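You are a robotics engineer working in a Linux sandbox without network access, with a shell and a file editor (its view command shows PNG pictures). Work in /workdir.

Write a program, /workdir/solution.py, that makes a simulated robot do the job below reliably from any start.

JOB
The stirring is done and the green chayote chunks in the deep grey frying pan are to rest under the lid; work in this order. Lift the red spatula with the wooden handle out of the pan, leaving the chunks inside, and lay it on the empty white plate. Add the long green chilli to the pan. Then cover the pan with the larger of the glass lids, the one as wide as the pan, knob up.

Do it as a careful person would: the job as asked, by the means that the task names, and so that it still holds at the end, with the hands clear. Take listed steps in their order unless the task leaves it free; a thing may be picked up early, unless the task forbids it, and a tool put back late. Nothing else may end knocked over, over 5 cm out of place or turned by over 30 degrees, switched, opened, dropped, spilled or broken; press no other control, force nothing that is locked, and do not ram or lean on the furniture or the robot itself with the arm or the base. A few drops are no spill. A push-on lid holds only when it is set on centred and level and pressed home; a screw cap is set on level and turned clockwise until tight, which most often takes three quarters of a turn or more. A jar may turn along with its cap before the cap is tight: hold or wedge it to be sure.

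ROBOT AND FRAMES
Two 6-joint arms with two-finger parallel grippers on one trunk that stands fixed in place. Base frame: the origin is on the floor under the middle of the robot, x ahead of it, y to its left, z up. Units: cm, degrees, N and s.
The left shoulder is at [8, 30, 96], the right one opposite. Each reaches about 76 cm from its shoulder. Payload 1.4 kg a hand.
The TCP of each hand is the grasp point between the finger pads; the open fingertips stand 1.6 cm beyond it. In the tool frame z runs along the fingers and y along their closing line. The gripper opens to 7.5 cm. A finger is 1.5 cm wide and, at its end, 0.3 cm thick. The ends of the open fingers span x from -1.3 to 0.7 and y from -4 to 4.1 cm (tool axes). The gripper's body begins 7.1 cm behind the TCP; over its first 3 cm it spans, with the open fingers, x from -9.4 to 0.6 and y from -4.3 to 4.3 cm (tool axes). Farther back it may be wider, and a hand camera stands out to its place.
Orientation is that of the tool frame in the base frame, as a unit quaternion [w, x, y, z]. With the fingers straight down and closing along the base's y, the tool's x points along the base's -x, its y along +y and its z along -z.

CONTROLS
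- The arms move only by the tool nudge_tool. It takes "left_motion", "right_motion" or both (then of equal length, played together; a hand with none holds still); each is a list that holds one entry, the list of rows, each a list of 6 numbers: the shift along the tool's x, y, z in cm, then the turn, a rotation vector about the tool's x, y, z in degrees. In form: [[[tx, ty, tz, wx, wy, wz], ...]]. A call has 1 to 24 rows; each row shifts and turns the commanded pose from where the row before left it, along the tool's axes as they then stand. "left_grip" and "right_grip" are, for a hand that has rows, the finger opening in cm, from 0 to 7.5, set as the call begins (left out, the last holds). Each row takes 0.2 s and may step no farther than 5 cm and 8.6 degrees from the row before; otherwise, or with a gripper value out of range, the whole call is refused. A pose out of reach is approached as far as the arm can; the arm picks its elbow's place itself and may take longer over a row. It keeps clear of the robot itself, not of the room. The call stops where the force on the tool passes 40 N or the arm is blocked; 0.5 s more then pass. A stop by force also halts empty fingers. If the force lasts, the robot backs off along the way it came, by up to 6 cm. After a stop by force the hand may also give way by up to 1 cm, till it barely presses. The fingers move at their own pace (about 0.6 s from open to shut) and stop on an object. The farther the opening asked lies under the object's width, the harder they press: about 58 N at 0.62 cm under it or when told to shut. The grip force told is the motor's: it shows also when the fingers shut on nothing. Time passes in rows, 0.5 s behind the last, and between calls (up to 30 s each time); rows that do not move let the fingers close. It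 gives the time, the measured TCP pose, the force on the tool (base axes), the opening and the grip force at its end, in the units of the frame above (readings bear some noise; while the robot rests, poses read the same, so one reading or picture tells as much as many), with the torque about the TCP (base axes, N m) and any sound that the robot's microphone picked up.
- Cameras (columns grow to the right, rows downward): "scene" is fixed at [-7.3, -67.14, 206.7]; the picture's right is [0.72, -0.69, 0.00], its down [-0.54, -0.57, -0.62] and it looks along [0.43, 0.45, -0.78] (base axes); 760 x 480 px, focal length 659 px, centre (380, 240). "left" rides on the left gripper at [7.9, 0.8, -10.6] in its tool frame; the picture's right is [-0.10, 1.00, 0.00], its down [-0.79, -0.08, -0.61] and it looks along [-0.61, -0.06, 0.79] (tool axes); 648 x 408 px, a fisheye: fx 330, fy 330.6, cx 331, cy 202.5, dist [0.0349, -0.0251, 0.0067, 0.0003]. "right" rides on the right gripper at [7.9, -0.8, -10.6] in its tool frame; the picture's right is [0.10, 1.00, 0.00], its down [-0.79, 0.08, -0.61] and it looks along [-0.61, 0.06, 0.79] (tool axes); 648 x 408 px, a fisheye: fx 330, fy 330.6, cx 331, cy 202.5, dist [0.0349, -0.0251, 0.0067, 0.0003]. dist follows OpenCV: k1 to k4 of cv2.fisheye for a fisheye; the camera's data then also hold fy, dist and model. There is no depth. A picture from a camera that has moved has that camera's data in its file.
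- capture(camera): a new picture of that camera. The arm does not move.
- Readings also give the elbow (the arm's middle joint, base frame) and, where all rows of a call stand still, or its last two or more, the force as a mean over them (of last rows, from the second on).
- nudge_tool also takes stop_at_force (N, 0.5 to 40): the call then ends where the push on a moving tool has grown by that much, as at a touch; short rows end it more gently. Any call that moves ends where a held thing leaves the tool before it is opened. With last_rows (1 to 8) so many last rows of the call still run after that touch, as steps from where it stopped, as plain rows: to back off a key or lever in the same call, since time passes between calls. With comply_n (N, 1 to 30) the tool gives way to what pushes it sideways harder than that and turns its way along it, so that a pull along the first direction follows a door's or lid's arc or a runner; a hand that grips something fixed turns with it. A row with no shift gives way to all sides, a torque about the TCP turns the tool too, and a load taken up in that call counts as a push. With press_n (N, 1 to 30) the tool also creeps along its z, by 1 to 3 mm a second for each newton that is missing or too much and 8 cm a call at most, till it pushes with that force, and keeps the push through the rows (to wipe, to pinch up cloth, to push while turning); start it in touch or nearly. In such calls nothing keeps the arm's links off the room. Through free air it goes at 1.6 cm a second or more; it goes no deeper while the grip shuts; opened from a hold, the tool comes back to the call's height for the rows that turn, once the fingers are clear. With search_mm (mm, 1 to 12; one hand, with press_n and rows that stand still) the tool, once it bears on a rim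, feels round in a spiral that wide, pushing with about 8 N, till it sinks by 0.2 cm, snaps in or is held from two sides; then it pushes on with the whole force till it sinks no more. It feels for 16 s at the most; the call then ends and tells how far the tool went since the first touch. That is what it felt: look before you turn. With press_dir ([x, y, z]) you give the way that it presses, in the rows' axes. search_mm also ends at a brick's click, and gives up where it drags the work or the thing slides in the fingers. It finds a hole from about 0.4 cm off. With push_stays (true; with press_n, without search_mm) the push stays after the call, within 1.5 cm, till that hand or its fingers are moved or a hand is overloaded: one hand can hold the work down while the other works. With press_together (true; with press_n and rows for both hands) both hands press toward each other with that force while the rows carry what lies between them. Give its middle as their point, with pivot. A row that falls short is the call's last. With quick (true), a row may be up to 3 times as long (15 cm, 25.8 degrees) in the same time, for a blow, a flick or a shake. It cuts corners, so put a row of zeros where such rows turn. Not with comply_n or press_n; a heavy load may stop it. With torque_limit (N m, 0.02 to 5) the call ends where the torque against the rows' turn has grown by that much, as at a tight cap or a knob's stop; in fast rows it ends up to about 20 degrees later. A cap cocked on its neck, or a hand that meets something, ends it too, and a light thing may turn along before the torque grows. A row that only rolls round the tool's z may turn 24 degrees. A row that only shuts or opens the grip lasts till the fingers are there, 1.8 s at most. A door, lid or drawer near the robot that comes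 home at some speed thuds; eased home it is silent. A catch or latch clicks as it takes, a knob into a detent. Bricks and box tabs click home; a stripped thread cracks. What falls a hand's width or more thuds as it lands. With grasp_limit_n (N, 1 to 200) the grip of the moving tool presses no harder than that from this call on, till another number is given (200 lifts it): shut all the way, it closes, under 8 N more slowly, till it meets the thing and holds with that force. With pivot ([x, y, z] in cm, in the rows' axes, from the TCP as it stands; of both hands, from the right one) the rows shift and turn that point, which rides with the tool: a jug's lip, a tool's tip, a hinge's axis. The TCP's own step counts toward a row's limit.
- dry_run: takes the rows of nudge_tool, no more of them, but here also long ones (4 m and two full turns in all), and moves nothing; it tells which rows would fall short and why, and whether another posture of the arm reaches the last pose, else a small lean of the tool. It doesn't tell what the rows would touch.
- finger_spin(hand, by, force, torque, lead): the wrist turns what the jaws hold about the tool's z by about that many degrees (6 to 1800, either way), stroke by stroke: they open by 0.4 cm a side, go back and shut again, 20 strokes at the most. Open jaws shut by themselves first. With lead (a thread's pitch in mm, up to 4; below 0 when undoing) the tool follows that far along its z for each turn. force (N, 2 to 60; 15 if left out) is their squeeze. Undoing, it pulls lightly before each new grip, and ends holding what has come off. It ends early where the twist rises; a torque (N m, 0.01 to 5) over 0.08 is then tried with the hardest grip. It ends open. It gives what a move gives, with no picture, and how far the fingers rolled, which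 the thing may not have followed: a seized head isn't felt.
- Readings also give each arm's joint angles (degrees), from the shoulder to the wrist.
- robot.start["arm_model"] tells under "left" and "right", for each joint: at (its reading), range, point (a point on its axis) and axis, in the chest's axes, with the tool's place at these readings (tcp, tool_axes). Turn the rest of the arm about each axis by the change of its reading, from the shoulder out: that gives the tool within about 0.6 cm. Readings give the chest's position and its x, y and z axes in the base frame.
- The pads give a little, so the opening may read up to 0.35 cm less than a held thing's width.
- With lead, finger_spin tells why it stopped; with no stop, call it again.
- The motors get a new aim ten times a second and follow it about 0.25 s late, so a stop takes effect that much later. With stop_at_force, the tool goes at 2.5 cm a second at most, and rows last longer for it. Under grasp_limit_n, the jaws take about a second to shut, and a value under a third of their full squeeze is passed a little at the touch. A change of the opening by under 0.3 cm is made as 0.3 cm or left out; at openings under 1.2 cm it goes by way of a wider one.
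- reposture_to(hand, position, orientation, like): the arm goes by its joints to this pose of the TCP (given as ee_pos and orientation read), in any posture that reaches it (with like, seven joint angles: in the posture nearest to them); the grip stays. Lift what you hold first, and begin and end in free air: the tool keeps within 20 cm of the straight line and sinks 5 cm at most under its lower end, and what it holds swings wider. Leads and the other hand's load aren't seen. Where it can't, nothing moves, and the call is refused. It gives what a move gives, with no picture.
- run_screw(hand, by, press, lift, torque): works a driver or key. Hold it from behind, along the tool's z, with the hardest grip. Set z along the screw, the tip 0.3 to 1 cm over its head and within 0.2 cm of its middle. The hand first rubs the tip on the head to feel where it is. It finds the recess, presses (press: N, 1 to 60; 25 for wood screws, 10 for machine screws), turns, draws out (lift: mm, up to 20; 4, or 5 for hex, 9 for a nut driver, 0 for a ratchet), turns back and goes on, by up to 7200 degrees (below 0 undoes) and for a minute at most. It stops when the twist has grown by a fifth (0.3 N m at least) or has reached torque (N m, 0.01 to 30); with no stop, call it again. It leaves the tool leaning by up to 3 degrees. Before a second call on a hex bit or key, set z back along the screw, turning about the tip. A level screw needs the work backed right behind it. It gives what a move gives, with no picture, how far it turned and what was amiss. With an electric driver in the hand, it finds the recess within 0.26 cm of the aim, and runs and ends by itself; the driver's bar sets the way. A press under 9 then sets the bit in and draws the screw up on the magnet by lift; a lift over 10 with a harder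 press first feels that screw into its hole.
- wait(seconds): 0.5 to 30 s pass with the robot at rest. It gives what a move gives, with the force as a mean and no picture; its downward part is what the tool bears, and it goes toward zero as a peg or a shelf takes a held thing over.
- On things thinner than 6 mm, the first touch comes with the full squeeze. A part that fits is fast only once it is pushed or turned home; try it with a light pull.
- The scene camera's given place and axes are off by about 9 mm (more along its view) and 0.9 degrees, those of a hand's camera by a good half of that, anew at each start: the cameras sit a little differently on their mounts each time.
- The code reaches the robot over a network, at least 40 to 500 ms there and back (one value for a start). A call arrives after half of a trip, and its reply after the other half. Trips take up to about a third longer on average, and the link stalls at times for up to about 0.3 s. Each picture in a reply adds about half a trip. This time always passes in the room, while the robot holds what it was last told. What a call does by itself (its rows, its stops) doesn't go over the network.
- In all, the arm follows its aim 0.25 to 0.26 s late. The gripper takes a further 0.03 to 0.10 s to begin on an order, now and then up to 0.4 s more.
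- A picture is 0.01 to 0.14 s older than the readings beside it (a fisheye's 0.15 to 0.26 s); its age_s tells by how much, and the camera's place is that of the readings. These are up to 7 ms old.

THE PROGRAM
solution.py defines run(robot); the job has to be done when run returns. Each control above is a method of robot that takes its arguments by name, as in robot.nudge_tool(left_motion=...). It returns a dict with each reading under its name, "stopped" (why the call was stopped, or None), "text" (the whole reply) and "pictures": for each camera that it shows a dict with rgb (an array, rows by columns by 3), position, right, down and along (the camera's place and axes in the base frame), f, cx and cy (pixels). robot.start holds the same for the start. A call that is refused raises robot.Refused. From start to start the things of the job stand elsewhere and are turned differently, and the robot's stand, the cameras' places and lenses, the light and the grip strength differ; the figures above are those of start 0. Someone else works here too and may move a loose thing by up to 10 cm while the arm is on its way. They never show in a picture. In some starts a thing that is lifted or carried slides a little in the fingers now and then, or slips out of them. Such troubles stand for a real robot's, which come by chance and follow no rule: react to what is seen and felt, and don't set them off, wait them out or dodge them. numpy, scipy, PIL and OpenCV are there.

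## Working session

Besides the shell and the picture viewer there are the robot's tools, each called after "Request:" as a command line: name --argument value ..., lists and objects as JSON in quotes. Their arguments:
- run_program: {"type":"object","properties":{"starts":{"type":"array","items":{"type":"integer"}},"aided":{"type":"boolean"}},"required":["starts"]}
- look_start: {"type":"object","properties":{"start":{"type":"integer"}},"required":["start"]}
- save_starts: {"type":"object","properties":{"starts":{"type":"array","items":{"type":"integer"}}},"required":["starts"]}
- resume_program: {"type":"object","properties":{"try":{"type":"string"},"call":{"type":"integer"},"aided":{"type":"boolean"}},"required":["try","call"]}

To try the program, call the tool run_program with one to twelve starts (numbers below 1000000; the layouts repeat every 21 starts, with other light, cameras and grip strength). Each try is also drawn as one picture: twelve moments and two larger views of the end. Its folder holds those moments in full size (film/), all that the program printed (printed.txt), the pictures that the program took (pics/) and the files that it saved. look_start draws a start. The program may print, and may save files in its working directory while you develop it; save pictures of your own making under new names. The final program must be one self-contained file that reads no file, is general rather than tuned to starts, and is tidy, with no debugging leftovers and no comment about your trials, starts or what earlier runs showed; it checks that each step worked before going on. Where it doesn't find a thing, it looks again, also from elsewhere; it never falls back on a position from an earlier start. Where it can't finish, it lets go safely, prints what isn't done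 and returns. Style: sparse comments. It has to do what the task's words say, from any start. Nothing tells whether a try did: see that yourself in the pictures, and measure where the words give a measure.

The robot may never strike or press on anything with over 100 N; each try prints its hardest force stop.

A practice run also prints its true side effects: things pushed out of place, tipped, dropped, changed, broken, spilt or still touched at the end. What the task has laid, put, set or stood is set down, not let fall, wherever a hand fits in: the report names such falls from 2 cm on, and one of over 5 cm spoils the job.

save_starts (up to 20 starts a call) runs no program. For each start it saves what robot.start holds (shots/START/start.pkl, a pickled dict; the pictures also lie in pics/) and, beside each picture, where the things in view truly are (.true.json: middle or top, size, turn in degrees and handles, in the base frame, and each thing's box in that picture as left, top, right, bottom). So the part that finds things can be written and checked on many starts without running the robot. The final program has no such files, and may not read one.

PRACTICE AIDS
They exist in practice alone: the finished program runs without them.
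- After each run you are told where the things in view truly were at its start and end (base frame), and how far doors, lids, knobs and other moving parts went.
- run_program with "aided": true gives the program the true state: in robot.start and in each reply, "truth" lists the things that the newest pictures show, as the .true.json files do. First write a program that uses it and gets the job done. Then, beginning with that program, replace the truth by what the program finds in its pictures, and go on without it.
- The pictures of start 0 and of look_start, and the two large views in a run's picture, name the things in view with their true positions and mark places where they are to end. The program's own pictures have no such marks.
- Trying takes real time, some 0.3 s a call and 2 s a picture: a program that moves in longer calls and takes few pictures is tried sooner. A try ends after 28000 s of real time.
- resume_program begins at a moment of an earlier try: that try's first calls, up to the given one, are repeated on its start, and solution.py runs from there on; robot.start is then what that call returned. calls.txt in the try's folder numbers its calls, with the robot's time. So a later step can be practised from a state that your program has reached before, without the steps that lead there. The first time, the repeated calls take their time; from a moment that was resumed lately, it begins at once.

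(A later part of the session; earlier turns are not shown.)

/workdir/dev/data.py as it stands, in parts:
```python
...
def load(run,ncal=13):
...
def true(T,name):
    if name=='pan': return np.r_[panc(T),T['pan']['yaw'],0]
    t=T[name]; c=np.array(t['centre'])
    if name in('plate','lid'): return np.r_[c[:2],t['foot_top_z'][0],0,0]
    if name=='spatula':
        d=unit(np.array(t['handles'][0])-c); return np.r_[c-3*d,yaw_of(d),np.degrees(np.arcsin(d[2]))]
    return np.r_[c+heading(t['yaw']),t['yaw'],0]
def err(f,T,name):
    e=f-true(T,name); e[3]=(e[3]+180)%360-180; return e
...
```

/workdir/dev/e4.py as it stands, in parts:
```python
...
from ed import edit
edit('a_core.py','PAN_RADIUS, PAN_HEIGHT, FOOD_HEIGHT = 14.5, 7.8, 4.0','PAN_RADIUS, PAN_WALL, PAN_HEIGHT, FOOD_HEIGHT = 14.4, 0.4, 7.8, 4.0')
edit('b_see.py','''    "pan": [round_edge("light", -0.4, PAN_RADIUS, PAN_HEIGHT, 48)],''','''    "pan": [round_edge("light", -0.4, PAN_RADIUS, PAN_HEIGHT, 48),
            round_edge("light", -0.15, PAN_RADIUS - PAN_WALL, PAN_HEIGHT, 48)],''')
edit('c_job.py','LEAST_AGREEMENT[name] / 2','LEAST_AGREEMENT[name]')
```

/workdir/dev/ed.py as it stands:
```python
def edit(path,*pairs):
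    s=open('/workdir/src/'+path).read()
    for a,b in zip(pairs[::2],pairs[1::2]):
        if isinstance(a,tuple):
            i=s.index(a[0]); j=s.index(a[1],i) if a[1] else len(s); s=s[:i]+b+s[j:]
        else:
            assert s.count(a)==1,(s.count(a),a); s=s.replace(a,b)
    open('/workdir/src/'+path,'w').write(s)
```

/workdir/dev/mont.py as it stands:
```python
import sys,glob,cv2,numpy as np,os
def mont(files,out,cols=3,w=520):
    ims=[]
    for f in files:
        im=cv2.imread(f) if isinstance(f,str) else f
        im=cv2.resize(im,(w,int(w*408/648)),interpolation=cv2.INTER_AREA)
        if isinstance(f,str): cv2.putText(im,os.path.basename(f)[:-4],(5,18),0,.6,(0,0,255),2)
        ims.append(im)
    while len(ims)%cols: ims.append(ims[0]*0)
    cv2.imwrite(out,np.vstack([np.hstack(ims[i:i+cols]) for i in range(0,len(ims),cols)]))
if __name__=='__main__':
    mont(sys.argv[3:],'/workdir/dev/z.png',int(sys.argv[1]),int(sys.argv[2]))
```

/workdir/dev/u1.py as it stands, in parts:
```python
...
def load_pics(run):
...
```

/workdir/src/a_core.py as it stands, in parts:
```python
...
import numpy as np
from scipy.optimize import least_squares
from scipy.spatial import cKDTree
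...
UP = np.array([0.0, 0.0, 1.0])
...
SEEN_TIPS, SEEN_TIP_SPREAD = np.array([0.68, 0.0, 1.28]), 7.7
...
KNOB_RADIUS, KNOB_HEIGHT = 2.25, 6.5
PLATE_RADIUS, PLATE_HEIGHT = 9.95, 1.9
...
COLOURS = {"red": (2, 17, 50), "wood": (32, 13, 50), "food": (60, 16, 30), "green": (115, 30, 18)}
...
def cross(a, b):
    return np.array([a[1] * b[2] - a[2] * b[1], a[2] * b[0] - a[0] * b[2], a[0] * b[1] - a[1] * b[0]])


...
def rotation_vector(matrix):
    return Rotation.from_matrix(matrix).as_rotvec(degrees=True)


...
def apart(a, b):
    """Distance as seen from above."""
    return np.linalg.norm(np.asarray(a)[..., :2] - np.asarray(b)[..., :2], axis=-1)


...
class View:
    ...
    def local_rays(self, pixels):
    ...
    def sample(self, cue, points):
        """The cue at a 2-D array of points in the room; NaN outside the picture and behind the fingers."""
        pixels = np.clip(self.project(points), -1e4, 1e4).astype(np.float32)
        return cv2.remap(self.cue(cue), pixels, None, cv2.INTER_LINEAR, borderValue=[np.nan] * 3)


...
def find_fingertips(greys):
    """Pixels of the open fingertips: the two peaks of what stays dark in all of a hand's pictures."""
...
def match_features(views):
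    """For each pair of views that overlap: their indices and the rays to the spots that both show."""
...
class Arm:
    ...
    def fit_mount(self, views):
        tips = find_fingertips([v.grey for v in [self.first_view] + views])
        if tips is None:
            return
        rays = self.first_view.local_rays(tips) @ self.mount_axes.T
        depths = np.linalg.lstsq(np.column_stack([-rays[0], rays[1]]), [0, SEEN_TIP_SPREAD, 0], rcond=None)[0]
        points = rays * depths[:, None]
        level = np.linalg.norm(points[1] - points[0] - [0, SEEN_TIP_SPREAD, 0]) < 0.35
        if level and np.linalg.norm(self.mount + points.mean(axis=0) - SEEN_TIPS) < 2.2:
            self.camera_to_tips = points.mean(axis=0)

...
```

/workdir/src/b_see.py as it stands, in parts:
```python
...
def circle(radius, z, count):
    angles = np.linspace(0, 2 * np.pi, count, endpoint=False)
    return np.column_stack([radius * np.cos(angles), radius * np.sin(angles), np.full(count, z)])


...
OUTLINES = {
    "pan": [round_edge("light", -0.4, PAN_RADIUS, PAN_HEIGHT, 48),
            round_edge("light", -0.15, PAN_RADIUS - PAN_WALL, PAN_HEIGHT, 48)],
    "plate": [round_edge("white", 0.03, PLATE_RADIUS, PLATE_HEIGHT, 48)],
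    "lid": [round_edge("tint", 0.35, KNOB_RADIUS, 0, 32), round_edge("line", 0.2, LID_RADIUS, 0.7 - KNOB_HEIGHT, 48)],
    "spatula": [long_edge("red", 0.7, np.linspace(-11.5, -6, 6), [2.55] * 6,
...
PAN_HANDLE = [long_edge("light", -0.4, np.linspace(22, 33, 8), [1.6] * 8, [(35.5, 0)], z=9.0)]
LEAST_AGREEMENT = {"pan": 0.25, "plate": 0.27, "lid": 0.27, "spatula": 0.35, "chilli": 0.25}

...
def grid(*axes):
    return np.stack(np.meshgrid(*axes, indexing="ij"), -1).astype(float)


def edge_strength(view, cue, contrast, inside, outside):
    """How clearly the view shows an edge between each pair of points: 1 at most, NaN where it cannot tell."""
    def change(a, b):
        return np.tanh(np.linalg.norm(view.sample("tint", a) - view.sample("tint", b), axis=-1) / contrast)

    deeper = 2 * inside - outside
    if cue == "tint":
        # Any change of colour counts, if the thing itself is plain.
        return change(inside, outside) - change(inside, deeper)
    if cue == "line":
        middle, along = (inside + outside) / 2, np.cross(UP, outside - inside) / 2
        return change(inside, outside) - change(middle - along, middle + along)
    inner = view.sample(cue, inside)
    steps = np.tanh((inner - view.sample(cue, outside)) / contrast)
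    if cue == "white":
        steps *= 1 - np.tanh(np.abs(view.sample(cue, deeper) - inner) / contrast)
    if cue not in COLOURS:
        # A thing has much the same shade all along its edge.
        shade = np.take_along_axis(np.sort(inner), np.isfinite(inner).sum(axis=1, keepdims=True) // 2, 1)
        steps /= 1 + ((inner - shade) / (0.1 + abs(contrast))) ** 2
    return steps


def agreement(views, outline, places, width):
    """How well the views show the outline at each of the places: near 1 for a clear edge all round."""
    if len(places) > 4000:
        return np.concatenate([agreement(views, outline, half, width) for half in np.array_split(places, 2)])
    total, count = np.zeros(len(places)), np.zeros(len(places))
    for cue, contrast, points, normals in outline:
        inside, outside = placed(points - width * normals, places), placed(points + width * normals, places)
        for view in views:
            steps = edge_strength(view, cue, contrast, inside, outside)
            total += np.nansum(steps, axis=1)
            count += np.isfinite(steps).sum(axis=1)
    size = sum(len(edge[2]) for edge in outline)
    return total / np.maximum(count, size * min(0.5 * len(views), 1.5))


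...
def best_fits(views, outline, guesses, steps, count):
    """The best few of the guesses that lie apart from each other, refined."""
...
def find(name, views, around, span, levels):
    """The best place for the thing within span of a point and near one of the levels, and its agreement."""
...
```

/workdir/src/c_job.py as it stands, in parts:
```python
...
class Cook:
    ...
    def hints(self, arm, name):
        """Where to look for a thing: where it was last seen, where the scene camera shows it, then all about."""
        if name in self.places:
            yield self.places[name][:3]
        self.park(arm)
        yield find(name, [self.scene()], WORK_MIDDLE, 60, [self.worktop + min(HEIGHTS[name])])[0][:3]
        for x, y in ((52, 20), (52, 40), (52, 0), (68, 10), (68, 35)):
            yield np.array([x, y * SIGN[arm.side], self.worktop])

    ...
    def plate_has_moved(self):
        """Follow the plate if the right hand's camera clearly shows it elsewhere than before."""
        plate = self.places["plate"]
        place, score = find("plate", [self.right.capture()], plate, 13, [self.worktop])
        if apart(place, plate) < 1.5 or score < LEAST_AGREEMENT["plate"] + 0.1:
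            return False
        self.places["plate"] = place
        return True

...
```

```bash
cd /workdir && cat > dev/p7.py <<'E'
import sys; sys.path.insert(0,'/workdir/dev')
from data import *
from scipy.ndimage import uniform_filter1d as uf
ring=circle(PLATE_RADIUS,PLATE_HEIGHT,48); nrm=circle(1,0,48); tan=np.cross(UP,nrm)
def scores(views,places,w=0.35):
    acc={}; count=0
    P=lambda d,t=0:places[:,None,:3]+ring+d*nrm+t*tan
    for v in views:
        i,o,ii,l,r=[v.sample('white',P(*d)) for d in((-w,),(w,),(-3*w,),(0,-w),(0,w))]
        shade=np.take_along_axis(np.sort(i),np.isfinite(i).sum(1,keepdims=True)//2,1)
        same=1/(1+((i-shade)/.13)**2)
        m=np.tanh((i-o)/.03)*(1-np.tanh(np.abs(ii-i)/.03))*same
        count=count+np.isfinite(m).sum(1); m=np.nan_to_num(m)
        ori=m/(1+np.nan_to_num((l-r)/(0.3*np.abs(i-o)+.005))**2)
        M={'now':m.sum(1),'ori':ori.sum(1)}
        for nm,x in(('',m),('ori ',ori)):
            for n in (9,15,21):
                u=uf(x,n,axis=1,mode='wrap')
                M[f'{nm}max{n}']=u.max(1)*48
                M[f'{nm}mul{n}']=(x*np.maximum(u,0)).sum(1)
            M[f'{nm}lag4']=np.sqrt(np.maximum(x,0)*np.maximum(np.roll(x,4,1),0)).sum(1)
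            M[f'{nm}min4']=np.minimum(x,np.roll(x,4,1)).sum(1)
            M[f'{nm}min6']=np.minimum(x,np.roll(x,6,1)).sum(1)
        for k,m in M.items(): acc[k]=acc.get(k,0)+m
    return {k:a/np.maximum(count,48*min(.5*len(views),1.5)) for k,a in acc.items()}
R={}
for f in sorted(glob.glob('/tmp/pl/*.pkl')):
    run=f.split('/')[-1][:-4]; first=True
    for kind,vs in pickle.load(open(f,'rb')):
        if kind not in sys.argv[1].split(','): continue
        t=true(vs[0].T,'plate')
        if kind in'Ss': far=grid(np.arange(5,115,1.),np.arange(-60,62,1.),[90],[0],[0]).reshape(-1,5)
        else: sp=25 if kind=='rrr' else 13; far=t+grid(np.arange(-sp,sp,.5),np.arange(-sp,sp,.5),[0],[0],[0]).reshape(-1,5)
        far=far[apart(far,t)>(4 if kind!='s' else 6)]
        r=1 if kind!='s' else 3.5
        near=t+grid(np.arange(-r,r+.01,.2),np.arange(-r,r+.01,.2),[0],[0],[0]).reshape(-1,5)
        a,b=scores(vs,near),scores(vs,far)
        if kind=='rrr': kind,first=('rrr' if first or '441358' in run else 'rrr+'),False
        for k in a: R.setdefault((kind,k),[]).append((a[k].max(),b[k].max(),run))
for (kind,k),L in R.items():
    a=np.array([l[:2] for l in L]); d=a[:,0]/a[:,1]
    print(f'{kind:5}{k:10} T',np.sort(a[:,0])[[0,1,2,len(a)//2]],'F',np.sort(a[:,1])[[len(a)//2,-2,-1]],'ratio',np.sort(d)[:3])
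E
export OMP_NUM_THREADS=1; python dev/p7.py rrr,r > /tmp/a.txt & python dev/p7.py S,s > /tmp/b.txt; wait; cat /tmp/a.txt /tmp/b.txt
```

```text
rrr  now        T [0.22 0.23 0.35 0.49] F [0.17 0.22 0.23] ratio [1.28 1.4  2.  ]
rrr  ori        T [0.19 0.21 0.31 0.44] F [0.12 0.16 0.16] ratio [1.59 1.84 2.56]
rrr  max9       T [0.8  0.8  0.87 1.01] F [0.66 0.83 0.87] ratio [1.14 1.15 1.16]
rrr  mul9       T [0.13 0.15 0.22 0.34] F [0.06 0.09 0.1 ] ratio [2.66 3.09 3.55]
rrr  max15      T [0.59 0.62 0.76 0.95] F [0.46 0.6  0.63] ratio [1.19 1.39 1.43]
rrr  mul15      T [0.11 0.13 0.21 0.32] F [0.04 0.07 0.08] ratio [2.9  3.49 4.18]
rrr  max21      T [0.5  0.54 0.7  0.86] F [0.37 0.47 0.47] ratio [1.35 1.65 1.72]
rrr  mul21      T [0.1  0.11 0.19 0.3 ] F [0.03 0.06 0.06] ratio [2.83 3.52 4.47]
rrr  lag4       T [0.15 0.18 0.28 0.4 ] F [0.09 0.15 0.15] ratio [1.46 2.19 2.39]
rrr  min4       T [0.07 0.1  0.17 0.33] F [0.04 0.09 0.09] ratio [1.77 2.84 3.08]
rrr  min6       T [0.05 0.07 0.15 0.3 ] F [0.03 0.07 0.08] ratio [2.1  2.94 3.59]
rrr  ori max9   T [0.7  0.71 0.84 0.98] F [0.55 0.69 0.7 ] ratio [1.38 1.38 1.4 ]
rrr  ori mul9   T [0.12 0.13 0.19 0.28] F [0.04 0.06 0.08] ratio [3.13 3.2  3.54]
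rrr  ori max15  T [0.5  0.56 0.72 0.9 ] F [0.35 0.46 0.47] ratio [1.43 1.72 1.72]
rrr  ori mul15  T [0.1  0.11 0.17 0.26] F [0.03 0.04 0.07] ratio [3.79 4.05 4.36]
rrr  ori max21  T [0.44 0.48 0.68 0.8 ] F [0.27 0.35 0.36] ratio [1.63 1.95 2.14]
rrr  ori mul21  T [0.09 0.1  0.16 0.24] F [0.02 0.04 0.05] ratio [3.72 4.94 5.29]
rrr  ori lag4   T [0.14 0.17 0.25 0.35] F [0.06 0.09 0.1 ] ratio [2.1  2.86 3.14]
rrr  ori min4   T [0.07 0.1  0.16 0.28] F [0.03 0.06 0.06] ratio [2.76 4.48 4.77]
rrr  ori min6   T [0.05 0.07 0.14 0.25] F [0.02 0.04 0.04] ratio [3.79 4.87 5.67]
r    now        T [0.13 0.15 0.16 0.33] F [0.2  0.3  0.31] ratio [0.61 0.73 0.78]
r    ori        T [0.13 0.13 0.14 0.29] F [0.15 0.23 0.24] ratio [0.67 0.69 0.91]
r    max9       T [0.83 0.86 1.01 1.26] F [0.99 1.15 1.16] ratio [0.75 0.77 0.92]
r    mul9       T [0.06 0.07 0.1  0.18] F [0.08 0.11 0.13] ratio [0.59 0.71 1.07]
r    max15      T [0.5  0.52 0.61 0.94] F [0.62 0.84 0.85] ratio [0.76 0.76 0.99]
r    mul15      T [0.03 0.05 0.06 0.14] F [0.05 0.09 0.11] ratio [0.54 0.69 1.07]
r    max21      T [0.37 0.37 0.46 0.69] F [0.46 0.6  0.66] ratio [0.76 0.79 0.98]
r    mul21      T [0.02 0.03 0.04 0.12] F [0.04 0.08 0.09] ratio [0.54 0.57 0.91]
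r    lag4       T [0.07 0.09 0.09 0.24] F [0.12 0.17 0.2 ] ratio [0.66 0.75 0.81]
r    min4       T [-0.01 -0.01 -0.    0.14] F [0.06 0.11 0.12] ratio [-0.2  -0.09 -0.04]
r    min6       T [-0.06 -0.03 -0.02  0.11] F [0.04 0.07 0.1 ] ratio [-1.59 -0.91 -0.39]
r    ori max9   T [0.79 0.83 0.88 1.14] F [0.83 1.02 1.04] ratio [0.76 0.89 0.97]
r    ori mul9   T [0.05 0.07 0.07 0.13] F [0.06 0.09 0.09] ratio [0.59 0.98 1.14]
r    ori max15  T [0.47 0.5  0.55 0.84] F [0.51 0.61 0.7 ] ratio [0.77 0.86 1.04]
r    ori mul15  T [0.03 0.04 0.05 0.11] F [0.04 0.06 0.06] ratio [0.54 0.91 1.17]
r    ori max21  T [0.34 0.36 0.39 0.61] F [0.37 0.49 0.5 ] ratio [0.77 0.86 1.08]
r    ori mul21  T [0.02 0.03 0.03 0.09] F [0.03 0.04 0.05] ratio [0.43 0.75 0.99]
r    ori lag4   T [0.07 0.07 0.09 0.19] F [0.08 0.13 0.13] ratio [0.76 0.78 0.87]
r    ori min4   T [-0.02 -0.01  0.    0.11] F [0.04 0.06 0.07] ratio [-0.45 -0.17  0.08]
r    ori min6   T [-0.03 -0.02 -0.02  0.08] F [0.02 0.04 0.07] ratio [-1.47 -0.79 -0.53]
rrr+ now        T [0.31 0.32 0.34 0.48] F [0.19 0.25 0.29] ratio [1.62 1.66 1.67]
rrr+ ori        T [0.27 0.29 0.29 0.41] F [0.14 0.19 0.22] ratio [1.7  1.78 1.87]
rrr+ max9       T [0.9  0.92 0.96 1.1 ] F [0.8  1.06 1.08] ratio [1.06 1.07 1.13]
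rrr+ mul9       T [0.16 0.17 0.17 0.29] F [0.07 0.12 0.13] ratio [2.11 2.2  2.33]
rrr+ max15      T [0.64 0.65 0.8  0.92] F [0.53 0.68 0.71] ratio [0.98 1.28 1.47]
rrr+ mul15      T [0.14 0.14 0.15 0.25] F [0.05 0.1  0.11] ratio [2.1  2.26 2.5 ]
rrr+ max21      T [0.51 0.59 0.65 0.78] F [0.42 0.52 0.56] ratio [1.   1.53 1.54]
rrr+ mul21      T [0.12 0.12 0.12 0.23] F [0.04 0.08 0.08] ratio [2.03 2.52 2.98]
rrr+ lag4       T [0.21 0.21 0.22 0.33] F [0.12 0.15 0.16] ratio [1.54 1.77 1.86]
rrr+ min4       T [0.13 0.13 0.14 0.26] F [0.05 0.09 0.09] ratio [2.25 2.78 3.07]
rrr+ min6       T [0.09 0.1  0.11 0.22] F [0.04 0.07 0.07] ratio [2.71 2.96 3.27]
rrr+ ori max9   T [0.82 0.86 0.87 1.04] F [0.62 0.82 0.98] ratio [1.21 1.25 1.29]
rrr+ ori mul9   T [0.13 0.13 0.15 0.23] F [0.04 0.08 0.09] ratio [2.51 2.56 2.82]
rrr+ ori max15  T [0.56 0.6  0.71 0.86] F [0.4  0.57 0.6 ] ratio [1.16 1.48 1.64]
rrr+ ori mul15  T [0.1  0.11 0.12 0.2 ] F [0.03 0.06 0.06] ratio [2.72 2.74 3.11]
rrr+ ori max21  T [0.47 0.52 0.57 0.69] F [0.32 0.42 0.43] ratio [1.26 1.63 1.72]
rrr+ ori mul21  T [0.09 0.09 0.1  0.17] F [0.02 0.04 0.05] ratio [2.61 3.11 3.7 ]
rrr+ ori lag4   T [0.17 0.18 0.18 0.28] F [0.08 0.1  0.1 ] ratio [1.72 2.24 2.33]
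rrr+ ori min4   T [0.1  0.11 0.12 0.21] F [0.03 0.06 0.06] ratio [2.65 3.31 3.4 ]
rrr+ ori min6   T [0.06 0.08 0.08 0.18] F [0.02 0.04 0.05] ratio [3.01 3.26 3.47]
S    now        T [0.2  0.34 0.34 0.42] F [0.19 0.23 0.24] ratio [1.3  1.63 1.64]
S    ori        T [0.18 0.29 0.3  0.39] F [0.13 0.17 0.17] ratio [1.55 1.98 2.  ]
S    max9       T [0.81 0.98 1.08 1.36] F [0.75 0.89 0.92] ratio [1.14 1.3  1.35]
S    mul9       T [0.11 0.21 0.21 0.29] F [0.05 0.08 0.08] ratio [2.2  3.44 3.57]
S    max15      T [0.58 0.81 0.85 1.09] F [0.5  0.57 0.6 ] ratio [1.18 1.57 1.6 ]
S    mul15      T [0.09 0.18 0.19 0.26] F [0.04 0.06 0.06] ratio [2.43 4.13 4.15]
S    max21      T [0.43 0.69 0.71 0.89] F [0.4  0.49 0.5 ] ratio [1.19 1.52 1.55]
S    mul21      T [0.07 0.15 0.16 0.23] F [0.04 0.05 0.05] ratio [2.28 4.19 4.29]
S    lag4       T [0.12 0.24 0.24 0.33] F [0.12 0.14 0.14] ratio [1.15 2.03 2.09]
S    min4       T [0.07 0.17 0.18 0.27] F [0.06 0.08 0.08] ratio [1.12 2.51 2.69]
S    min6       T [0.04 0.12 0.13 0.21] F [0.05 0.07 0.07] ratio [0.91 2.25 2.49]
S    ori max9   T [0.74 0.92 1.02 1.27] F [0.52 0.63 0.73] ratio [1.46 1.67 1.72]
S    ori mul9   T [0.09 0.17 0.18 0.25] F [0.03 0.05 0.05] ratio [2.52 3.92 4.19]
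S    ori max15  T [0.52 0.76 0.8  1.03] F [0.36 0.46 0.47] ratio [1.43 1.89 1.96]
S    ori mul15  T [0.07 0.15 0.15 0.22] F [0.02 0.03 0.03] ratio [3.02 5.39 5.63]
S    ori max21  T [0.39 0.64 0.65 0.82] F [0.29 0.38 0.39] ratio [1.43 1.9  1.94]
S    ori mul21  T [0.06 0.13 0.14 0.2 ] F [0.02 0.03 0.03] ratio [3.61 5.98 6.04]
S    ori lag4   T [0.11 0.21 0.21 0.3 ] F [0.08 0.1  0.1 ] ratio [1.37 2.6  2.61]
S    ori min4   T [0.06 0.15 0.16 0.24] F [0.04 0.06 0.06] ratio [1.38 3.33 3.51]
S    ori min6   T [0.04 0.11 0.12 0.2 ] F [0.03 0.04 0.04] ratio [1.21 3.23 3.46]
s    now        T [0.36 0.4  0.41 0.78] F [0.24 0.29 0.29] ratio [1.5  1.65 1.66]
s    ori        T [0.33 0.36 0.37 0.68] F [0.17 0.22 0.22] ratio [2.   2.03 2.15]
s    max9       T [0.87 0.88 0.88 0.93] F [0.87 1.11 1.28] ratio [0.72 0.82 0.86]
s    mul9       T [0.25 0.28 0.32 0.62] F [0.09 0.12 0.13] ratio [2.93 3.08 3.2 ]
s    max15      T [0.82 0.84 0.84 0.92] F [0.63 0.76 0.82] ratio [1.11 1.17 1.2 ]
s    mul15      T [0.23 0.26 0.3  0.61] F [0.07 0.1  0.1 ] ratio [3.31 3.69 3.82]
s    max21      T [0.77 0.82 0.82 0.9 ] F [0.51 0.63 0.64] ratio [1.36 1.39 1.46]
s    mul21      T [0.21 0.24 0.28 0.61] F [0.06 0.08 0.09] ratio [3.35 3.91 4.23]
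s    lag4       T [0.31 0.36 0.37 0.77] F [0.16 0.2  0.21] ratio [1.91 2.06 2.08]
s    min4       T [0.28 0.28 0.3  0.7 ] F [0.1  0.14 0.16] ratio [2.32 2.32 2.6 ]
s    min6       T [0.24 0.24 0.27 0.7 ] F [0.09 0.12 0.13] ratio [2.58 2.58 2.68]
s    ori max9   T [0.82 0.85 0.85 0.91] F [0.68 0.89 0.91] ratio [1.   1.02 1.03]
s    ori mul9   T [0.22 0.25 0.28 0.49] F [0.06 0.07 0.08] ratio [4.45 4.51 5.1 ]
s    ori max15  T [0.78 0.8  0.8  0.9 ] F [0.47 0.56 0.64] ratio [1.39 1.59 1.61]
s    ori mul15  T [0.2  0.23 0.26 0.49] F [0.04 0.05 0.06] ratio [5.06 5.67 5.91]
s    ori max21  T [0.73 0.78 0.79 0.87] F [0.37 0.46 0.46] ratio [1.85 1.9  1.98]
s    ori mul21  T [0.19 0.21 0.24 0.49] F [0.03 0.05 0.05] ratio [5.02 5.66 6.75]
s    ori lag4   T [0.29 0.32 0.34 0.66] F [0.11 0.14 0.15] ratio [2.38 2.72 2.75]
s    ori min4   T [0.25 0.26 0.26 0.59] F [0.07 0.1  0.11] ratio [2.84 3.37 3.39]
s    ori min6   T [0.22 0.23 0.23 0.59] F [0.06 0.09 0.1 ] ratio [3.21 3.43 3.47]
```

```bash
cd /workdir && python - <<'E'
import sys; sys.path.insert(0,'dev')
from ed import edit
edit('b_see.py',
('    deeper = 2 * inside - outside\n','def agreement('),
'''    def along_edge():
        middle, along = (inside + outside) / 2, np.cross(UP, outside - inside) / 2
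        return middle - along, middle + along

    deeper = 2 * inside - outside
    if cue == "tint":
        # Any change of colour counts, if the thing itself is plain.
        return change(inside, outside) - change(inside, deeper)
    if cue == "line":
        return change(inside, outside) - change(*along_edge())
    inner = view.sample(cue, inside)
    step = inner - view.sample(cue, outside)
    strength = np.tanh(step / contrast)
    if cue not in COLOURS:
        # A thing has much the same shade all along its edge.
        shade = np.take_along_axis(np.sort(inner), np.isfinite(inner).sum(axis=1, keepdims=True) // 2, 1)
        strength /= 1 + ((inner - shade) / (0.1 + abs(contrast))) ** 2
    if cue == "white":
        # White on white shows only a part of its edge: what counts is an unbroken arc round a plain face.
        face, behind, ahead = (view.sample(cue, points) for points in (deeper, *along_edge()))
        askew = np.nan_to_num((ahead - behind) / (0.3 * np.abs(step) + 0.005))
        strength *= (1 - np.tanh(np.abs(face - inner) / contrast)) / (1 + askew ** 2)
        strength *= np.maximum(uniform_filter1d(np.nan_to_num(strength), 21, mode="wrap"), 0)
    return strength


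''',
'''            steps = edge_strength(view, cue, contrast, inside, outside)
            total += np.nansum(steps, axis=1)
            count += np.isfinite(steps).sum(axis=1)
''','''            strength = edge_strength(view, cue, contrast, inside, outside)
            total += np.nansum(strength, axis=1)
            count += np.isfinite(strength).sum(axis=1)
''',
'"plate": 0.27','"plate": 0.045')
edit('a_core.py','from scipy.optimize','from scipy.ndimage import uniform_filter1d\nfrom scipy.optimize')
edit('c_job.py','score < LEAST_AGREEMENT["plate"] + 0.1','score < 2 * LEAST_AGREEMENT["plate"]')
E
cat > dev/p8.py <<'E'
import sys; sys.path.insert(0,'/workdir/dev')
from data import *
R={}
for f in sorted(glob.glob('/tmp/pl/*.pkl')):
    run=f.split('/')[-1][:-4]; first=True
    for kind,vs in pickle.load(open(f,'rb')):
        if kind not in sys.argv[1].split(','): continue
        t=true(vs[0].T,'plate'); pan=true(vs[0].T,'pan')
        a,sp={'S':(pan,60),'s':([55,0],60),'rrr':(t+[3.3,-4.6,0,0,0],25),'r':(t+[.3,-.3,0,0,0],13)}[kind]
        p,s=find('plate',vs,a,sp,[90.])
        if kind=='rrr': kind,first=('rrr' if first or '441358' in run else 'rrr+'),False
        R.setdefault(kind,[]).append((s,apart(p,t),run))
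np.set_printoptions(precision=3)
for k,L in R.items():
    a=np.array([l[:2] for l in L]); bad=a[:,1]>(1.5 if k!='s' else 4.5)
    print(k,len(a),'right',np.sort(a[~bad,0])[:5],'err',np.sort(a[~bad,1])[-3:],'wrong',[(round(l[0],3),round(l[1],1),l[2]) for l,b in zip(L,bad) if b])
E
export OMP_NUM_THREADS=1; python dev/p8.py rrr,r,s > /tmp/a.txt & python dev/p8.py S > /tmp/b.txt; wait; cat /tmp/a.txt /tmp/b.txt | sed 's/np.float64//g'
```

```text
s 62 right [0.12  0.184 0.193 0.196 0.242] err [2.993 3.027 4.038] wrong []
rrr 62 right [0.062 0.077 0.127 0.15  0.159] err [0.767 0.819 1.008] wrong []
r 61 right [0.031 0.044 0.045 0.046 0.049] err [1.05  1.053 1.368] wrong [((0.013), (11.8), '012_start15'), ((0.046), (9.4), '012_start7'), ((0.035), (11.2), '013_start22'), ((0.03), (2.4), '013_start37'), ((0.029), (11.7), '014_start22'), ((0.042), (2.1), '014_start30'), ((0.016), (16.2), '019_start105'), ((0.026), (3.1), '019_start106'), ((0.043), (3.0), '020_start155647'), ((0.026), (4.8), '020_start231081'), ((0.022), (13.1), '020_start44468'), ((0.02), (9.6), '021_start399273'), ((0.021), (13.9), '021_start736457')]
rrr+ 63 right [0.06  0.087 0.102 0.105 0.111] err [0.746 0.772 0.821] wrong []
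S 62 right [0.108 0.133 0.133 0.133 0.135] err [0.779 0.88  0.903] wrong [((0.096), (2.0), '021_start441358')]
```

```bash
cd /workdir && cat > dev/u2.py <<'E'
import sys; sys.path.insert(0,'/workdir/dev')
from u1 import *
for d in sorted(glob.glob(f'/workdir/runs/{sys.argv[1]}_*')):
    run=d.split('/')[-1]
    if not os.path.exists('/workdir/shots/'+run.split('start')[1]): continue
    V,H=load_pics(run); T=V[0].T; pan=true(T,'pan'); plate=true(T,'plate'); o=run[4:].ljust(12)
    p,s=find('pan',H[:14],pan+[1.3,-1.2,0,0,0],12,90+np.arange(-6,7)); o+=f'pan {s:.2f} {apart(p,pan):.1f} {p[2]-90:.1f}'
    L=[v for v in H[14:] if v.cam=='left']; Rr=[v for v in H[14:] if v.cam=='right']
    def false(vs,c):
        g=grid(np.arange(c[0]-25,c[0]+25),np.arange(c[1]-25,c[1]+25),[90],[0],[0]).reshape(-1,5); g=g[apart(g,plate)>8]
        return agreement(vs,OUTLINES['plate'],best_fits(vs,OUTLINES['plate'],g,[.5,.5,0,0,0],3),.35).max()
    if L:
        lv=90+KNOB_HEIGHT+np.arange(9)
        o+=' | lid %.2f %.2f'%(find('lid',L[:3],true(T,'lid'),25,lv)[1],find('lid',L[-3:],pan,25,lv)[1])
        o+=' | spat %.2f %.2f'%(find('spatula',Rr[3:6],pan,25,90+np.arange(10))[1],find('spatula',Rr[9:12],plate,25,90+np.arange(10))[1])
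        o+=' | chil %.2f %.2f'%(find('chilli',Rr[12:15],true(T,'chilli'),25,90+np.arange(1,9))[1],find('chilli',Rr[-3:],pan,25,90+np.arange(1,9))[1])
        o+=' | noplate %.3f %.3f %.3f'%(false(L[:3],true(T,'lid')),false(Rr[3:6],pan),false(Rr[12:15],true(T,'chilli')))
    else:
        o+=' | noplate '+' '.join('%.3f'%false(Rr[6+3*i:9+3*i],c) for i,c in enumerate(((52,-20),(52,-40),(52,0),(68,-10),(68,-35))))
    print(o,flush=True)
E
export OMP_NUM_THREADS=1; python dev/u2.py 020 > /tmp/a.txt 2>&1 & python dev/u2.py 021 > /tmp/b.txt 2>&1; wait; cat /tmp/a.txt /tmp/b.txt
```

```text
start123978 pan 0.52 0.5 -0.1 | lid 0.59 0.46 | spat 0.85 0.88 | chil 0.84 0.78 | noplate 0.032 0.014 0.036
start155647 pan 0.47 0.5 -0.1 | lid 0.62 0.45 | spat 0.85 0.86 | chil 0.83 0.75 | noplate 0.040 0.012 0.014
start189038 pan 0.48 0.2 0.1 | lid 0.59 0.49 | spat 0.85 0.88 | chil 0.85 0.84 | noplate 0.025 0.013 0.022
start21073  pan 0.49 0.4 -0.2 | lid 0.60 0.48 | spat 0.83 0.55 | chil 0.63 0.81 | noplate 0.027 0.015 0.027
start231081 pan 0.47 0.2 0.1 | lid 0.60 0.48 | spat 0.84 0.89 | chil 0.84 0.87 | noplate 0.031 0.035 0.058
start273166 pan 0.48 0.2 0.1 | lid 0.57 0.48 | spat 0.87 0.87 | chil 0.85 0.86 | noplate 0.045 0.013 0.017
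start315293 pan 0.48 0.3 0.0 | lid 0.59 0.47 | spat 0.81 0.78 | chil 0.83 0.85 | noplate 0.043 0.012 0.050
start357234 pan 0.47 0.3 0.3 | lid 0.60 0.47 | spat 0.83 0.85 | chil 0.87 0.87 | noplate 0.027 0.025 0.039
start44468  pan 0.47 0.1 0.1 | lid 0.55 0.44 | spat 0.88 0.87 | chil 0.84 0.83 | noplate 0.025 0.031 0.059
start69964  pan 0.45 0.3 -0.1 | lid 0.57 0.50 | spat 0.62 0.61 | chil 0.82 0.74 | noplate 0.030 0.015 0.012
start94661  pan 0.48 0.6 -0.2 | lid 0.61 0.50 | spat 0.85 0.83 | chil 0.87 0.85 | noplate 0.037 0.015 0.016
start399273 pan 0.49 0.1 -0.0 | lid 0.59 0.54 | spat 0.77 0.87 | chil 0.84 0.85 | noplate 0.033 0.025 0.018
start441358 pan 0.45 0.5 0.8 | noplate 0.031 0.019 0.018 0.034 0.019
start483443 pan 0.50 0.5 -0.3 | lid 0.59 0.48 | spat 0.84 0.80 | chil 0.82 0.85 | noplate 0.035 0.025 0.031
start525655 pan 0.53 0.2 -0.1 | lid 0.61 0.49 | spat 0.88 0.87 | chil 0.87 0.83 | noplate 0.021 0.011 0.036
start567908 pan 0.45 0.2 0.1 | lid 0.56 0.49 | spat 0.84 0.85 | chil 0.85 0.81 | noplate 0.036 0.023 0.041
start610245 pan 0.51 0.6 -0.1 | lid 0.56 0.46 | spat 0.88 0.87 | chil 0.87 0.76 | noplate 0.023 0.026 0.026
start736457 pan 0.48 0.3 0.0 | lid 0.64 0.47 | spat 0.85 0.87 | chil 0.84 0.86 | noplate 0.034 0.026 0.059
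start820668 pan 0.48 0.3 0.4 | lid 0.58 0.50 | spat 0.86 0.89 | chil 0.84 0.87 | noplate 0.039 0.025 0.031
start946755 pan 0.46 0.3 0.2 | lid 0.64 0.53 | spat 0.83 0.88 | chil 0.83 0.82 | noplate 0.040 0.026 0.022
```

```bash
cd /workdir && cat > dev/u3.py <<'E'
import sys; sys.path.insert(0,'/workdir/dev')
from u1 import *
ims=[]
for run in sys.argv[1:]:
    V,H=load_pics(run); T=V[0].T; pan=true(T,'pan'); print(run)
    for a in (H[0].arm,H[7].arm):
        vs=[v for v in H[:14] if v.arm is a]
        tips=find_fingertips([v.grey for v in [a.first_view]+vs])
        print(a.side,'tips',None if tips is None else tips.ravel(),'c2t-nominal',a.camera_to_tips-(SEEN_TIPS-a.mount),'off',a.joint_offsets,rotation_vector(a.mount_turn),a.shift)
        for name,lv,sp in(('pan',np.arange(-6,7),12),('spatula',np.arange(10),25),('chilli',np.arange(1,9),50)):
            p,s=find(name,vs,pan,sp,90.+lv); print('   ',name,round(s,2),err(p,T,name))
        im=vs[3].rgb[...,::-1].copy(); im=cv2.resize(im[110:260,190:480],None,fx=3,fy=3,interpolation=cv2.INTER_CUBIC)
        if tips is not None:
            for t in tips: cv2.circle(im,tuple(np.round((t-[190,110]+.5)*3).astype(int)),3,(0,0,255),-1)
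        ims.append(im)
    P=match_features(H[:14]); print('pairs',len(P),'matches',sum(len(p[2]) for p in P),'cross',sum(len(p[2]) for p in P if p[0]<7<=p[1]),'with 6/13',[(p[0],p[1],len(p[2])) for p in P if 6 in p[:2] or 13 in p[:2]])
mont(ims,'/workdir/dev/z.png',2,700)
E
python dev/u3.py 021_start441358 021_start820668 021_start399273
```

```text
021_start441358
left tips [246.14 168.5  427.33 152.5 ] c2t-nominal [ 0.4   0.39 -0.11] off [ 0.18 -0.19 -0.27  1.45  3.44 -4.28] [-0.2  -0.09  0.  ] [ 0.08 -1.12  0.26]
    pan 0.54 [ 0.19 -0.5   0.75  3.    0.  ]
    spatula 0.79 [-0.12  0.11  1.2   1.06  0.77]
    chilli 0.38 [ -5.24   0.57   1.28 -63.92 -43.96]
right tips [227.38 147.5  439.43 166.5 ] c2t-nominal [0. 0. 0.] off [-0.13  1.33  0.12 -0.99  0.76  2.66] [ 0.53 -1.37  0.25] [-0.02 -0.12  0.11]
    pan 0.38 [-0.06 -0.44  1.25  1.    0.  ]
    spatula 0.62 [ 0.29 -0.32 -0.2   0.31  0.38]
    chilli 0.76 [ 0.06 -0.49  1.03  1.04  6.04]
pairs 59 matches 3289 cross 1100 with 6/13 [(0, 6, 14), (7, 13, 17), (8, 13, 13)]
021_start820668
left tips [242.47 179.5  426.45 163.5 ] c2t-nominal [ 0.21  0.12 -0.57] off [ 0.02  0.31  0.1   2.91  1.3  -5.73] [-0.34 -0.1   0.14] [ 1.22 -0.76 -0.03]
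    pan 0.55 [ 0.31 -0.62  0.06  3.    0.  ]
    spatula 0.78 [-0.08 -0.02  0.64  0.67  1.35]
    chilli 0.23 [  0.81   2.57   4.97 -54.   -49.  ]
right tips [236.85 164.5  404.27 177.5 ] c2t-nominal [-0.83 -0.46  0.6 ] off [ 0.07  0.44 -0.1  -2.43 -0.64  2.75] [-0.17 -0.42 -0.3 ] [-1.05 -0.71  0.24]
    pan 0.47 [ 0.12 -0.25  0.19  1.    0.  ]
    spatula 0.82 [-0.01 -0.03  0.5   1.06  1.88]
    chilli 0.89 [ 0.44 -0.31 -0.97  0.96  6.92]
pairs 63 matches 3278 cross 1064 with 6/13 [(0, 6, 12), (1, 6, 12), (5, 6, 12), (7, 13, 14), (9, 13, 16), (10, 13, 12), (12, 13, 14)]
021_start399273
left tips [242.7  181.5  421.04 168.5 ] c2t-nominal [-0.31 -0.01 -0.27] off [ 0.42  0.37  0.08 -0.03  0.77  0.08] [ 0.65 -0.2  -0.03] [-0.12  0.25  0.15]
    pan 0.54 [ 0.25 -0.18 -0.25  3.    0.  ]
    spatula 0.76 [ 0.24  0.29 -0.5  -0.08 -0.76]
    chilli 0.36 [  -3.25    0.26   -0.16 -165.12  -26.84]
right tips [246.63 152.5  418.53 167.5 ] c2t-nominal [0.09 0.22 0.58] off [-0.06  0.58  0.34 -0.97 -1.92 -1.05] [-0.56 -0.25 -0.88] [ 0.07 -0.74  0.43]
    pan 0.48 [ 0.   -0.12  0.   -1.    0.  ]
    spatula 0.8 [-0.13  0.02  0.49  0.67  1.88]
    chilli 0.82 [ 0.19 -0.12 -1.28  0.    1.  ]
pairs 61 matches 3344 cross 768 with 6/13 [(0, 6, 12), (1, 6, 14), (2, 6, 28), (4, 6, 30), (5, 6, 22), (7, 13, 19), (8, 13, 18), (9, 13, 17), (11, 13, 14), (12, 13, 23)]
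```

View /workdir/dev/z.png

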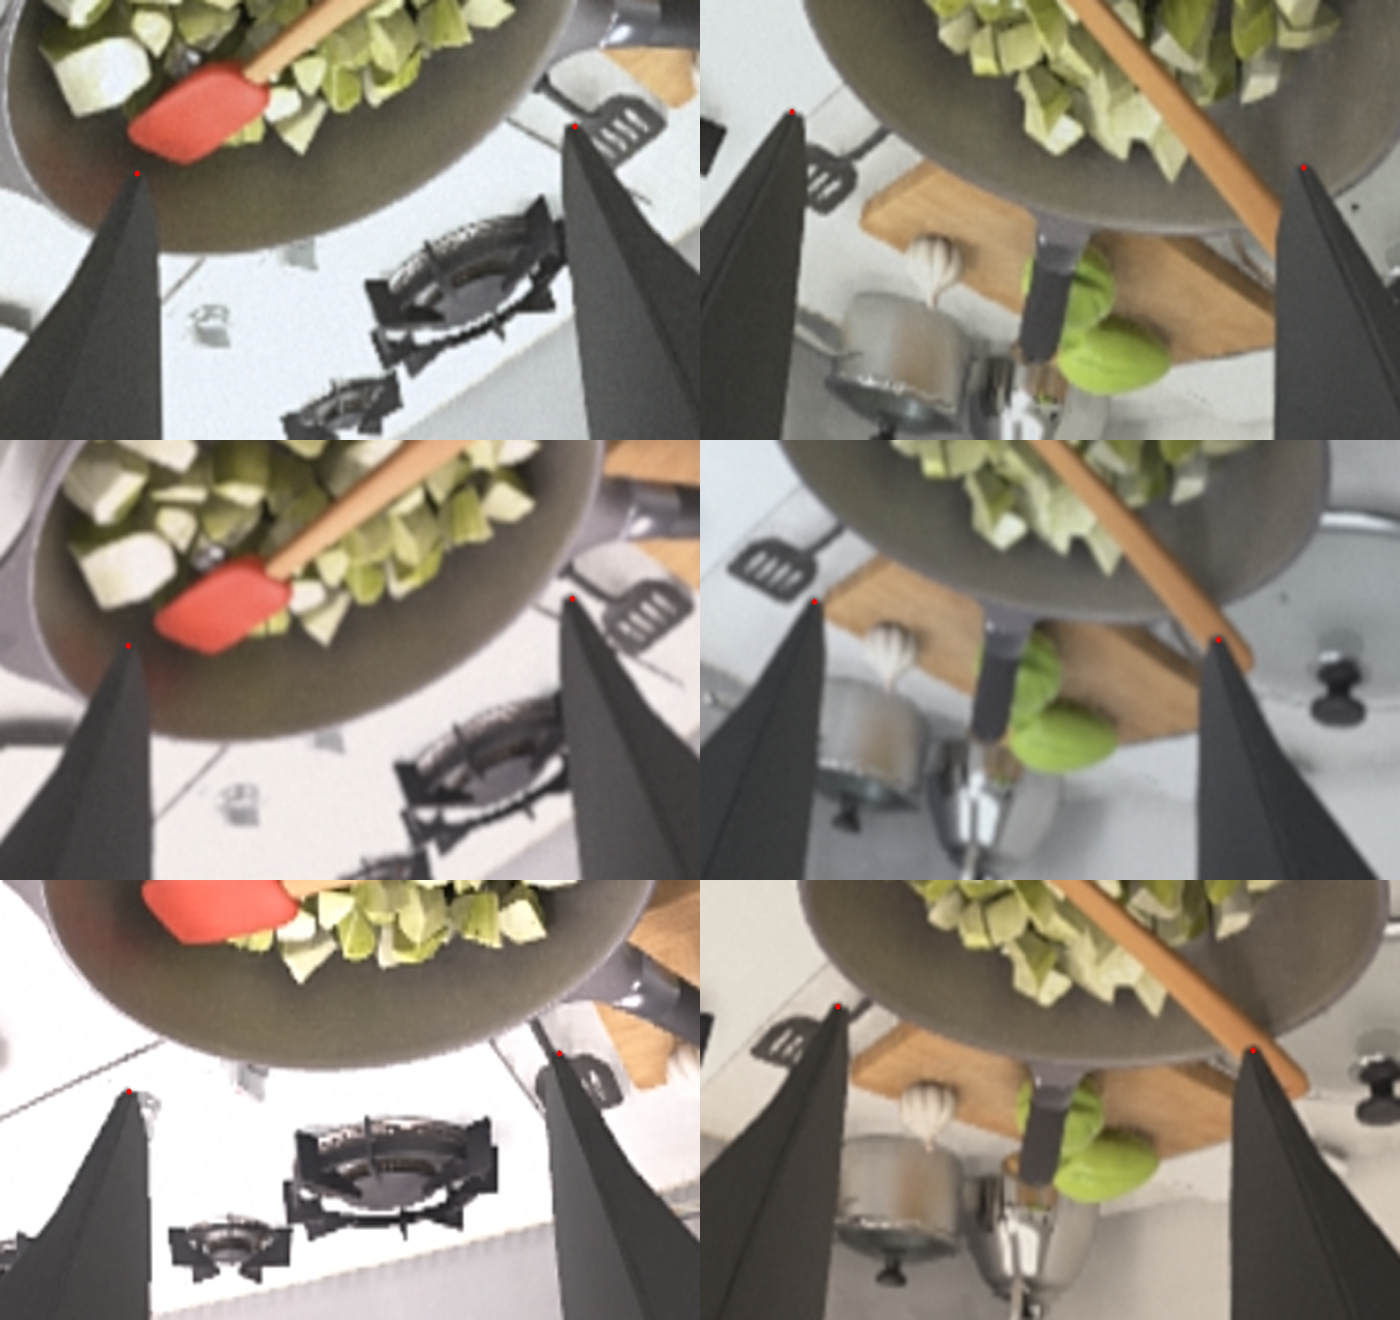

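```bash
cd /workdir && cat > dev/u4.py <<'E'
import sys; sys.path.insert(0,'/workdir/dev')
from data import *
R=[]
for f in sorted(glob.glob('/tmp/pl/*.pkl')):
    H=pickle.load(open(f,'rb'))[0][1]
    for a in (H[0].arm,H[-1].arm):
        tips=find_fingertips([v.grey for v in [a.first_view]+[v for v in H if v.arm is a]])
        if tips is None: print(f,a.side,None); continue
        rays=a.first_view.local_rays(tips)@a.mount_axes.T
        dp=np.linalg.lstsq(np.column_stack([-rays[0],rays[1]]),[0,SEEN_TIP_SPREAD,0],rcond=None)[0]; P=rays*dp[:,None]
        e=a.mount+P.mean(0)-SEEN_TIPS
        R.append((np.linalg.norm(P[1]-P[0]-[0,SEEN_TIP_SPREAD,0]),np.linalg.norm(e),f[8:-4],a.side,e))
for k in (0,1):
    for r in sorted(R,key=lambda r:-r[k])[:6]: print('%.2f %.2f'%r[:2],*r[2:])
    print()
print(np.std([r[4] for r in R],0))
E
python dev/u4.py
```

```text
0.13 0.72 020_start155647 left [-0.41  0.39  0.45]
0.13 1.57 019_start106 right [ 0.89 -0.06 -1.29]
0.11 0.49 012_start7 left [-0.33 -0.33 -0.15]
0.11 0.59 012_start7 right [ 0.54 -0.22 -0.13]
0.11 0.68 021_start610245 left [-0.61 -0.17  0.25]
0.11 0.65 013_start62 left [0.22 0.11 0.6 ]

0.03 2.51 021_start441358 right [ 1.68 -0.16 -1.86]
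0.02 1.83 019_start112 right [ 1.05 -0.67 -1.34]
0.02 1.63 019_start109 right [-0.9  -0.69  1.17]
0.02 1.63 019_start108 left [ 1.35  0.45 -0.79]
0.07 1.61 019_start117 left [ 1.07  0.14 -1.19]
0.04 1.57 014_start33 left [ 1.21  0.61 -0.8 ]

[0.52 0.38 0.53]
```

```bash
cd /workdir && python - <<'E'
import sys; sys.path.insert(0,'dev')
from ed import edit
edit('a_core.py','- SEEN_TIPS) < 2.2:','- SEEN_TIPS) < 4:')
E
rm runs/021_start441358/cal.pkl; python dev/u3.py 021_start441358; python - <<'E'
import sys; sys.path.insert(0,'/workdir/dev')
from u1 import *
V,H=load_pics('021_start441358'); t=true(V[0].T,'plate')
for vs,sp in((H[:14],60),(H[14:17],25),(H[17:20],25),(H[20:23],25),(H[23:26],25)):
    p,s=find('plate',vs,t+[3.3,-4.6,0,0,0],sp,[90.]); print(round(s,3),p-t)
E
```

```text
021_start441358 True
021_start441358
left tips [246.14 168.5  427.33 152.5 ] c2t-nominal [ 0.4   0.39 -0.11] off [ 0.38  0.4  -0.05  1.37  3.44 -4.41] [-0.22 -0.2  -0.1 ] [ 0.34 -1.13 -0.02]
    pan 0.53 [ 0.25 -0.56 -0.12  3.    0.  ]
    spatula 0.8 [ 0.05 -0.14  0.2   0.67  1.35]
    chilli 0.38 [ -4.75  -1.06  -1.41 -60.96 -43.  ]
right tips [227.38 147.5  439.43 166.5 ] c2t-nominal [ 1.68 -0.16 -1.86] off [ 0.23  0.25  0.21 -0.01  0.65  2.97] [ 0.36 -0.28  0.37] [ 0.22 -0.28  0.22]
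    pan 0.47 [ 0.06 -0.31  0.18 -1.    0.  ]
    spatula 0.85 [ 0.01 -0.08  0.38  0.67  1.13]
    chilli 0.85 [ 0.18 -0.24 -0.53  0.    5.  ]
pairs 61 matches 3364 cross 1143 with 6/13 [(0, 6, 14), (7, 13, 19), (8, 13, 14)]
0.179 [ 0.48 -0.6   0.    0.    0.  ]
0.226 [ 0.17 -0.48  0.    0.    0.  ]
0.266 [ 0.17 -0.48  0.    0.    0.  ]
0.181 [ 0.23 -0.48  0.    0.    0.  ]
0.244 [ 0.11 -0.6   0.    0.    0.  ]
```

```bash
cd /workdir && python - <<'E'
import sys; sys.path.insert(0,'dev')
from ed import edit
edit('b_see.py','"plate": 0.045','"plate": 0.065')
edit('c_job.py','score < 2 * LEAST_AGREEMENT["plate"]','score < LEAST_AGREEMENT["plate"]','camera clearly shows','camera shows')
E
./mk.sh src/z_dev.py
```

```text
(no output)
```

Request:
save_starts --starts '[1000,1001,1002,1003,1004,1005,1006,1007,1008,1009,1010,1011,1012,1013,1014,1015,1016,1017,1018,1019]'

```text
shots/1000: start.pkl, pics/000_scene.true.json, pics/000_right.true.json, pics/000_left.true.json
shots/1001: start.pkl, pics/000_scene.true.json, pics/000_right.true.json, pics/000_left.true.json
shots/1002: start.pkl, pics/000_scene.true.json, pics/000_right.true.json, pics/000_left.true.json
shots/1003: start.pkl, pics/000_scene.true.json, pics/000_right.true.json, pics/000_left.true.json
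shots/1004: start.pkl, pics/000_scene.true.json, pics/000_right.true.json, pics/000_left.true.json
shots/1005: start.pkl, pics/000_scene.true.json, pics/000_right.true.json, pics/000_left.true.json
shots/1006: start.pkl, pics/000_scene.true.json, pics/000_right.true.json, pics/000_left.true.json
shots/1007: start.pkl, pics/000_scene.true.json, pics/000_right.true.json, pics/000_left.true.json
shots/1008: start.pkl, pics/000_scene.true.json, pics/000_right.true.json, pics/000_left.true.json
shots/1009: start.pkl, pics/000_scene.true.json, pics/000_right.true.json, pics/000_left.true.json
shots/1010: start.pkl, pics/000_scene.true.json, pics/000_right.true.json, pics/000_left.true.json
shots/1011: start.pkl, pics/000_scene.true.json, pics/000_right.true.json, pics/000_left.true.json
shots/1012: start.pkl, pics/000_scene.true.json, pics/000_right.true.json, pics/000_left.true.json
shots/1013: start.pkl, pics/000_scene.true.json, pics/000_right.true.json, pics/000_left.true.json
shots/1014: start.pkl, pics/000_scene.true.json, pics/000_right.true.json, pics/000_left.true.json
shots/1015: start.pkl, pics/000_scene.true.json, pics/000_right.true.json, pics/000_left.true.json
shots/1016: start.pkl, pics/000_scene.true.json, pics/000_right.true.json, pics/000_left.true.json
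shots/1017: start.pkl, pics/000_scene.true.json, pics/000_right.true.json, pics/000_left.true.json
shots/1018: start.pkl, pics/000_scene.true.json, pics/000_right.true.json, pics/000_left.true.json
shots/1019: start.pkl, pics/000_scene.true.json, pics/000_right.true.json, pics/000_left.true.json
```

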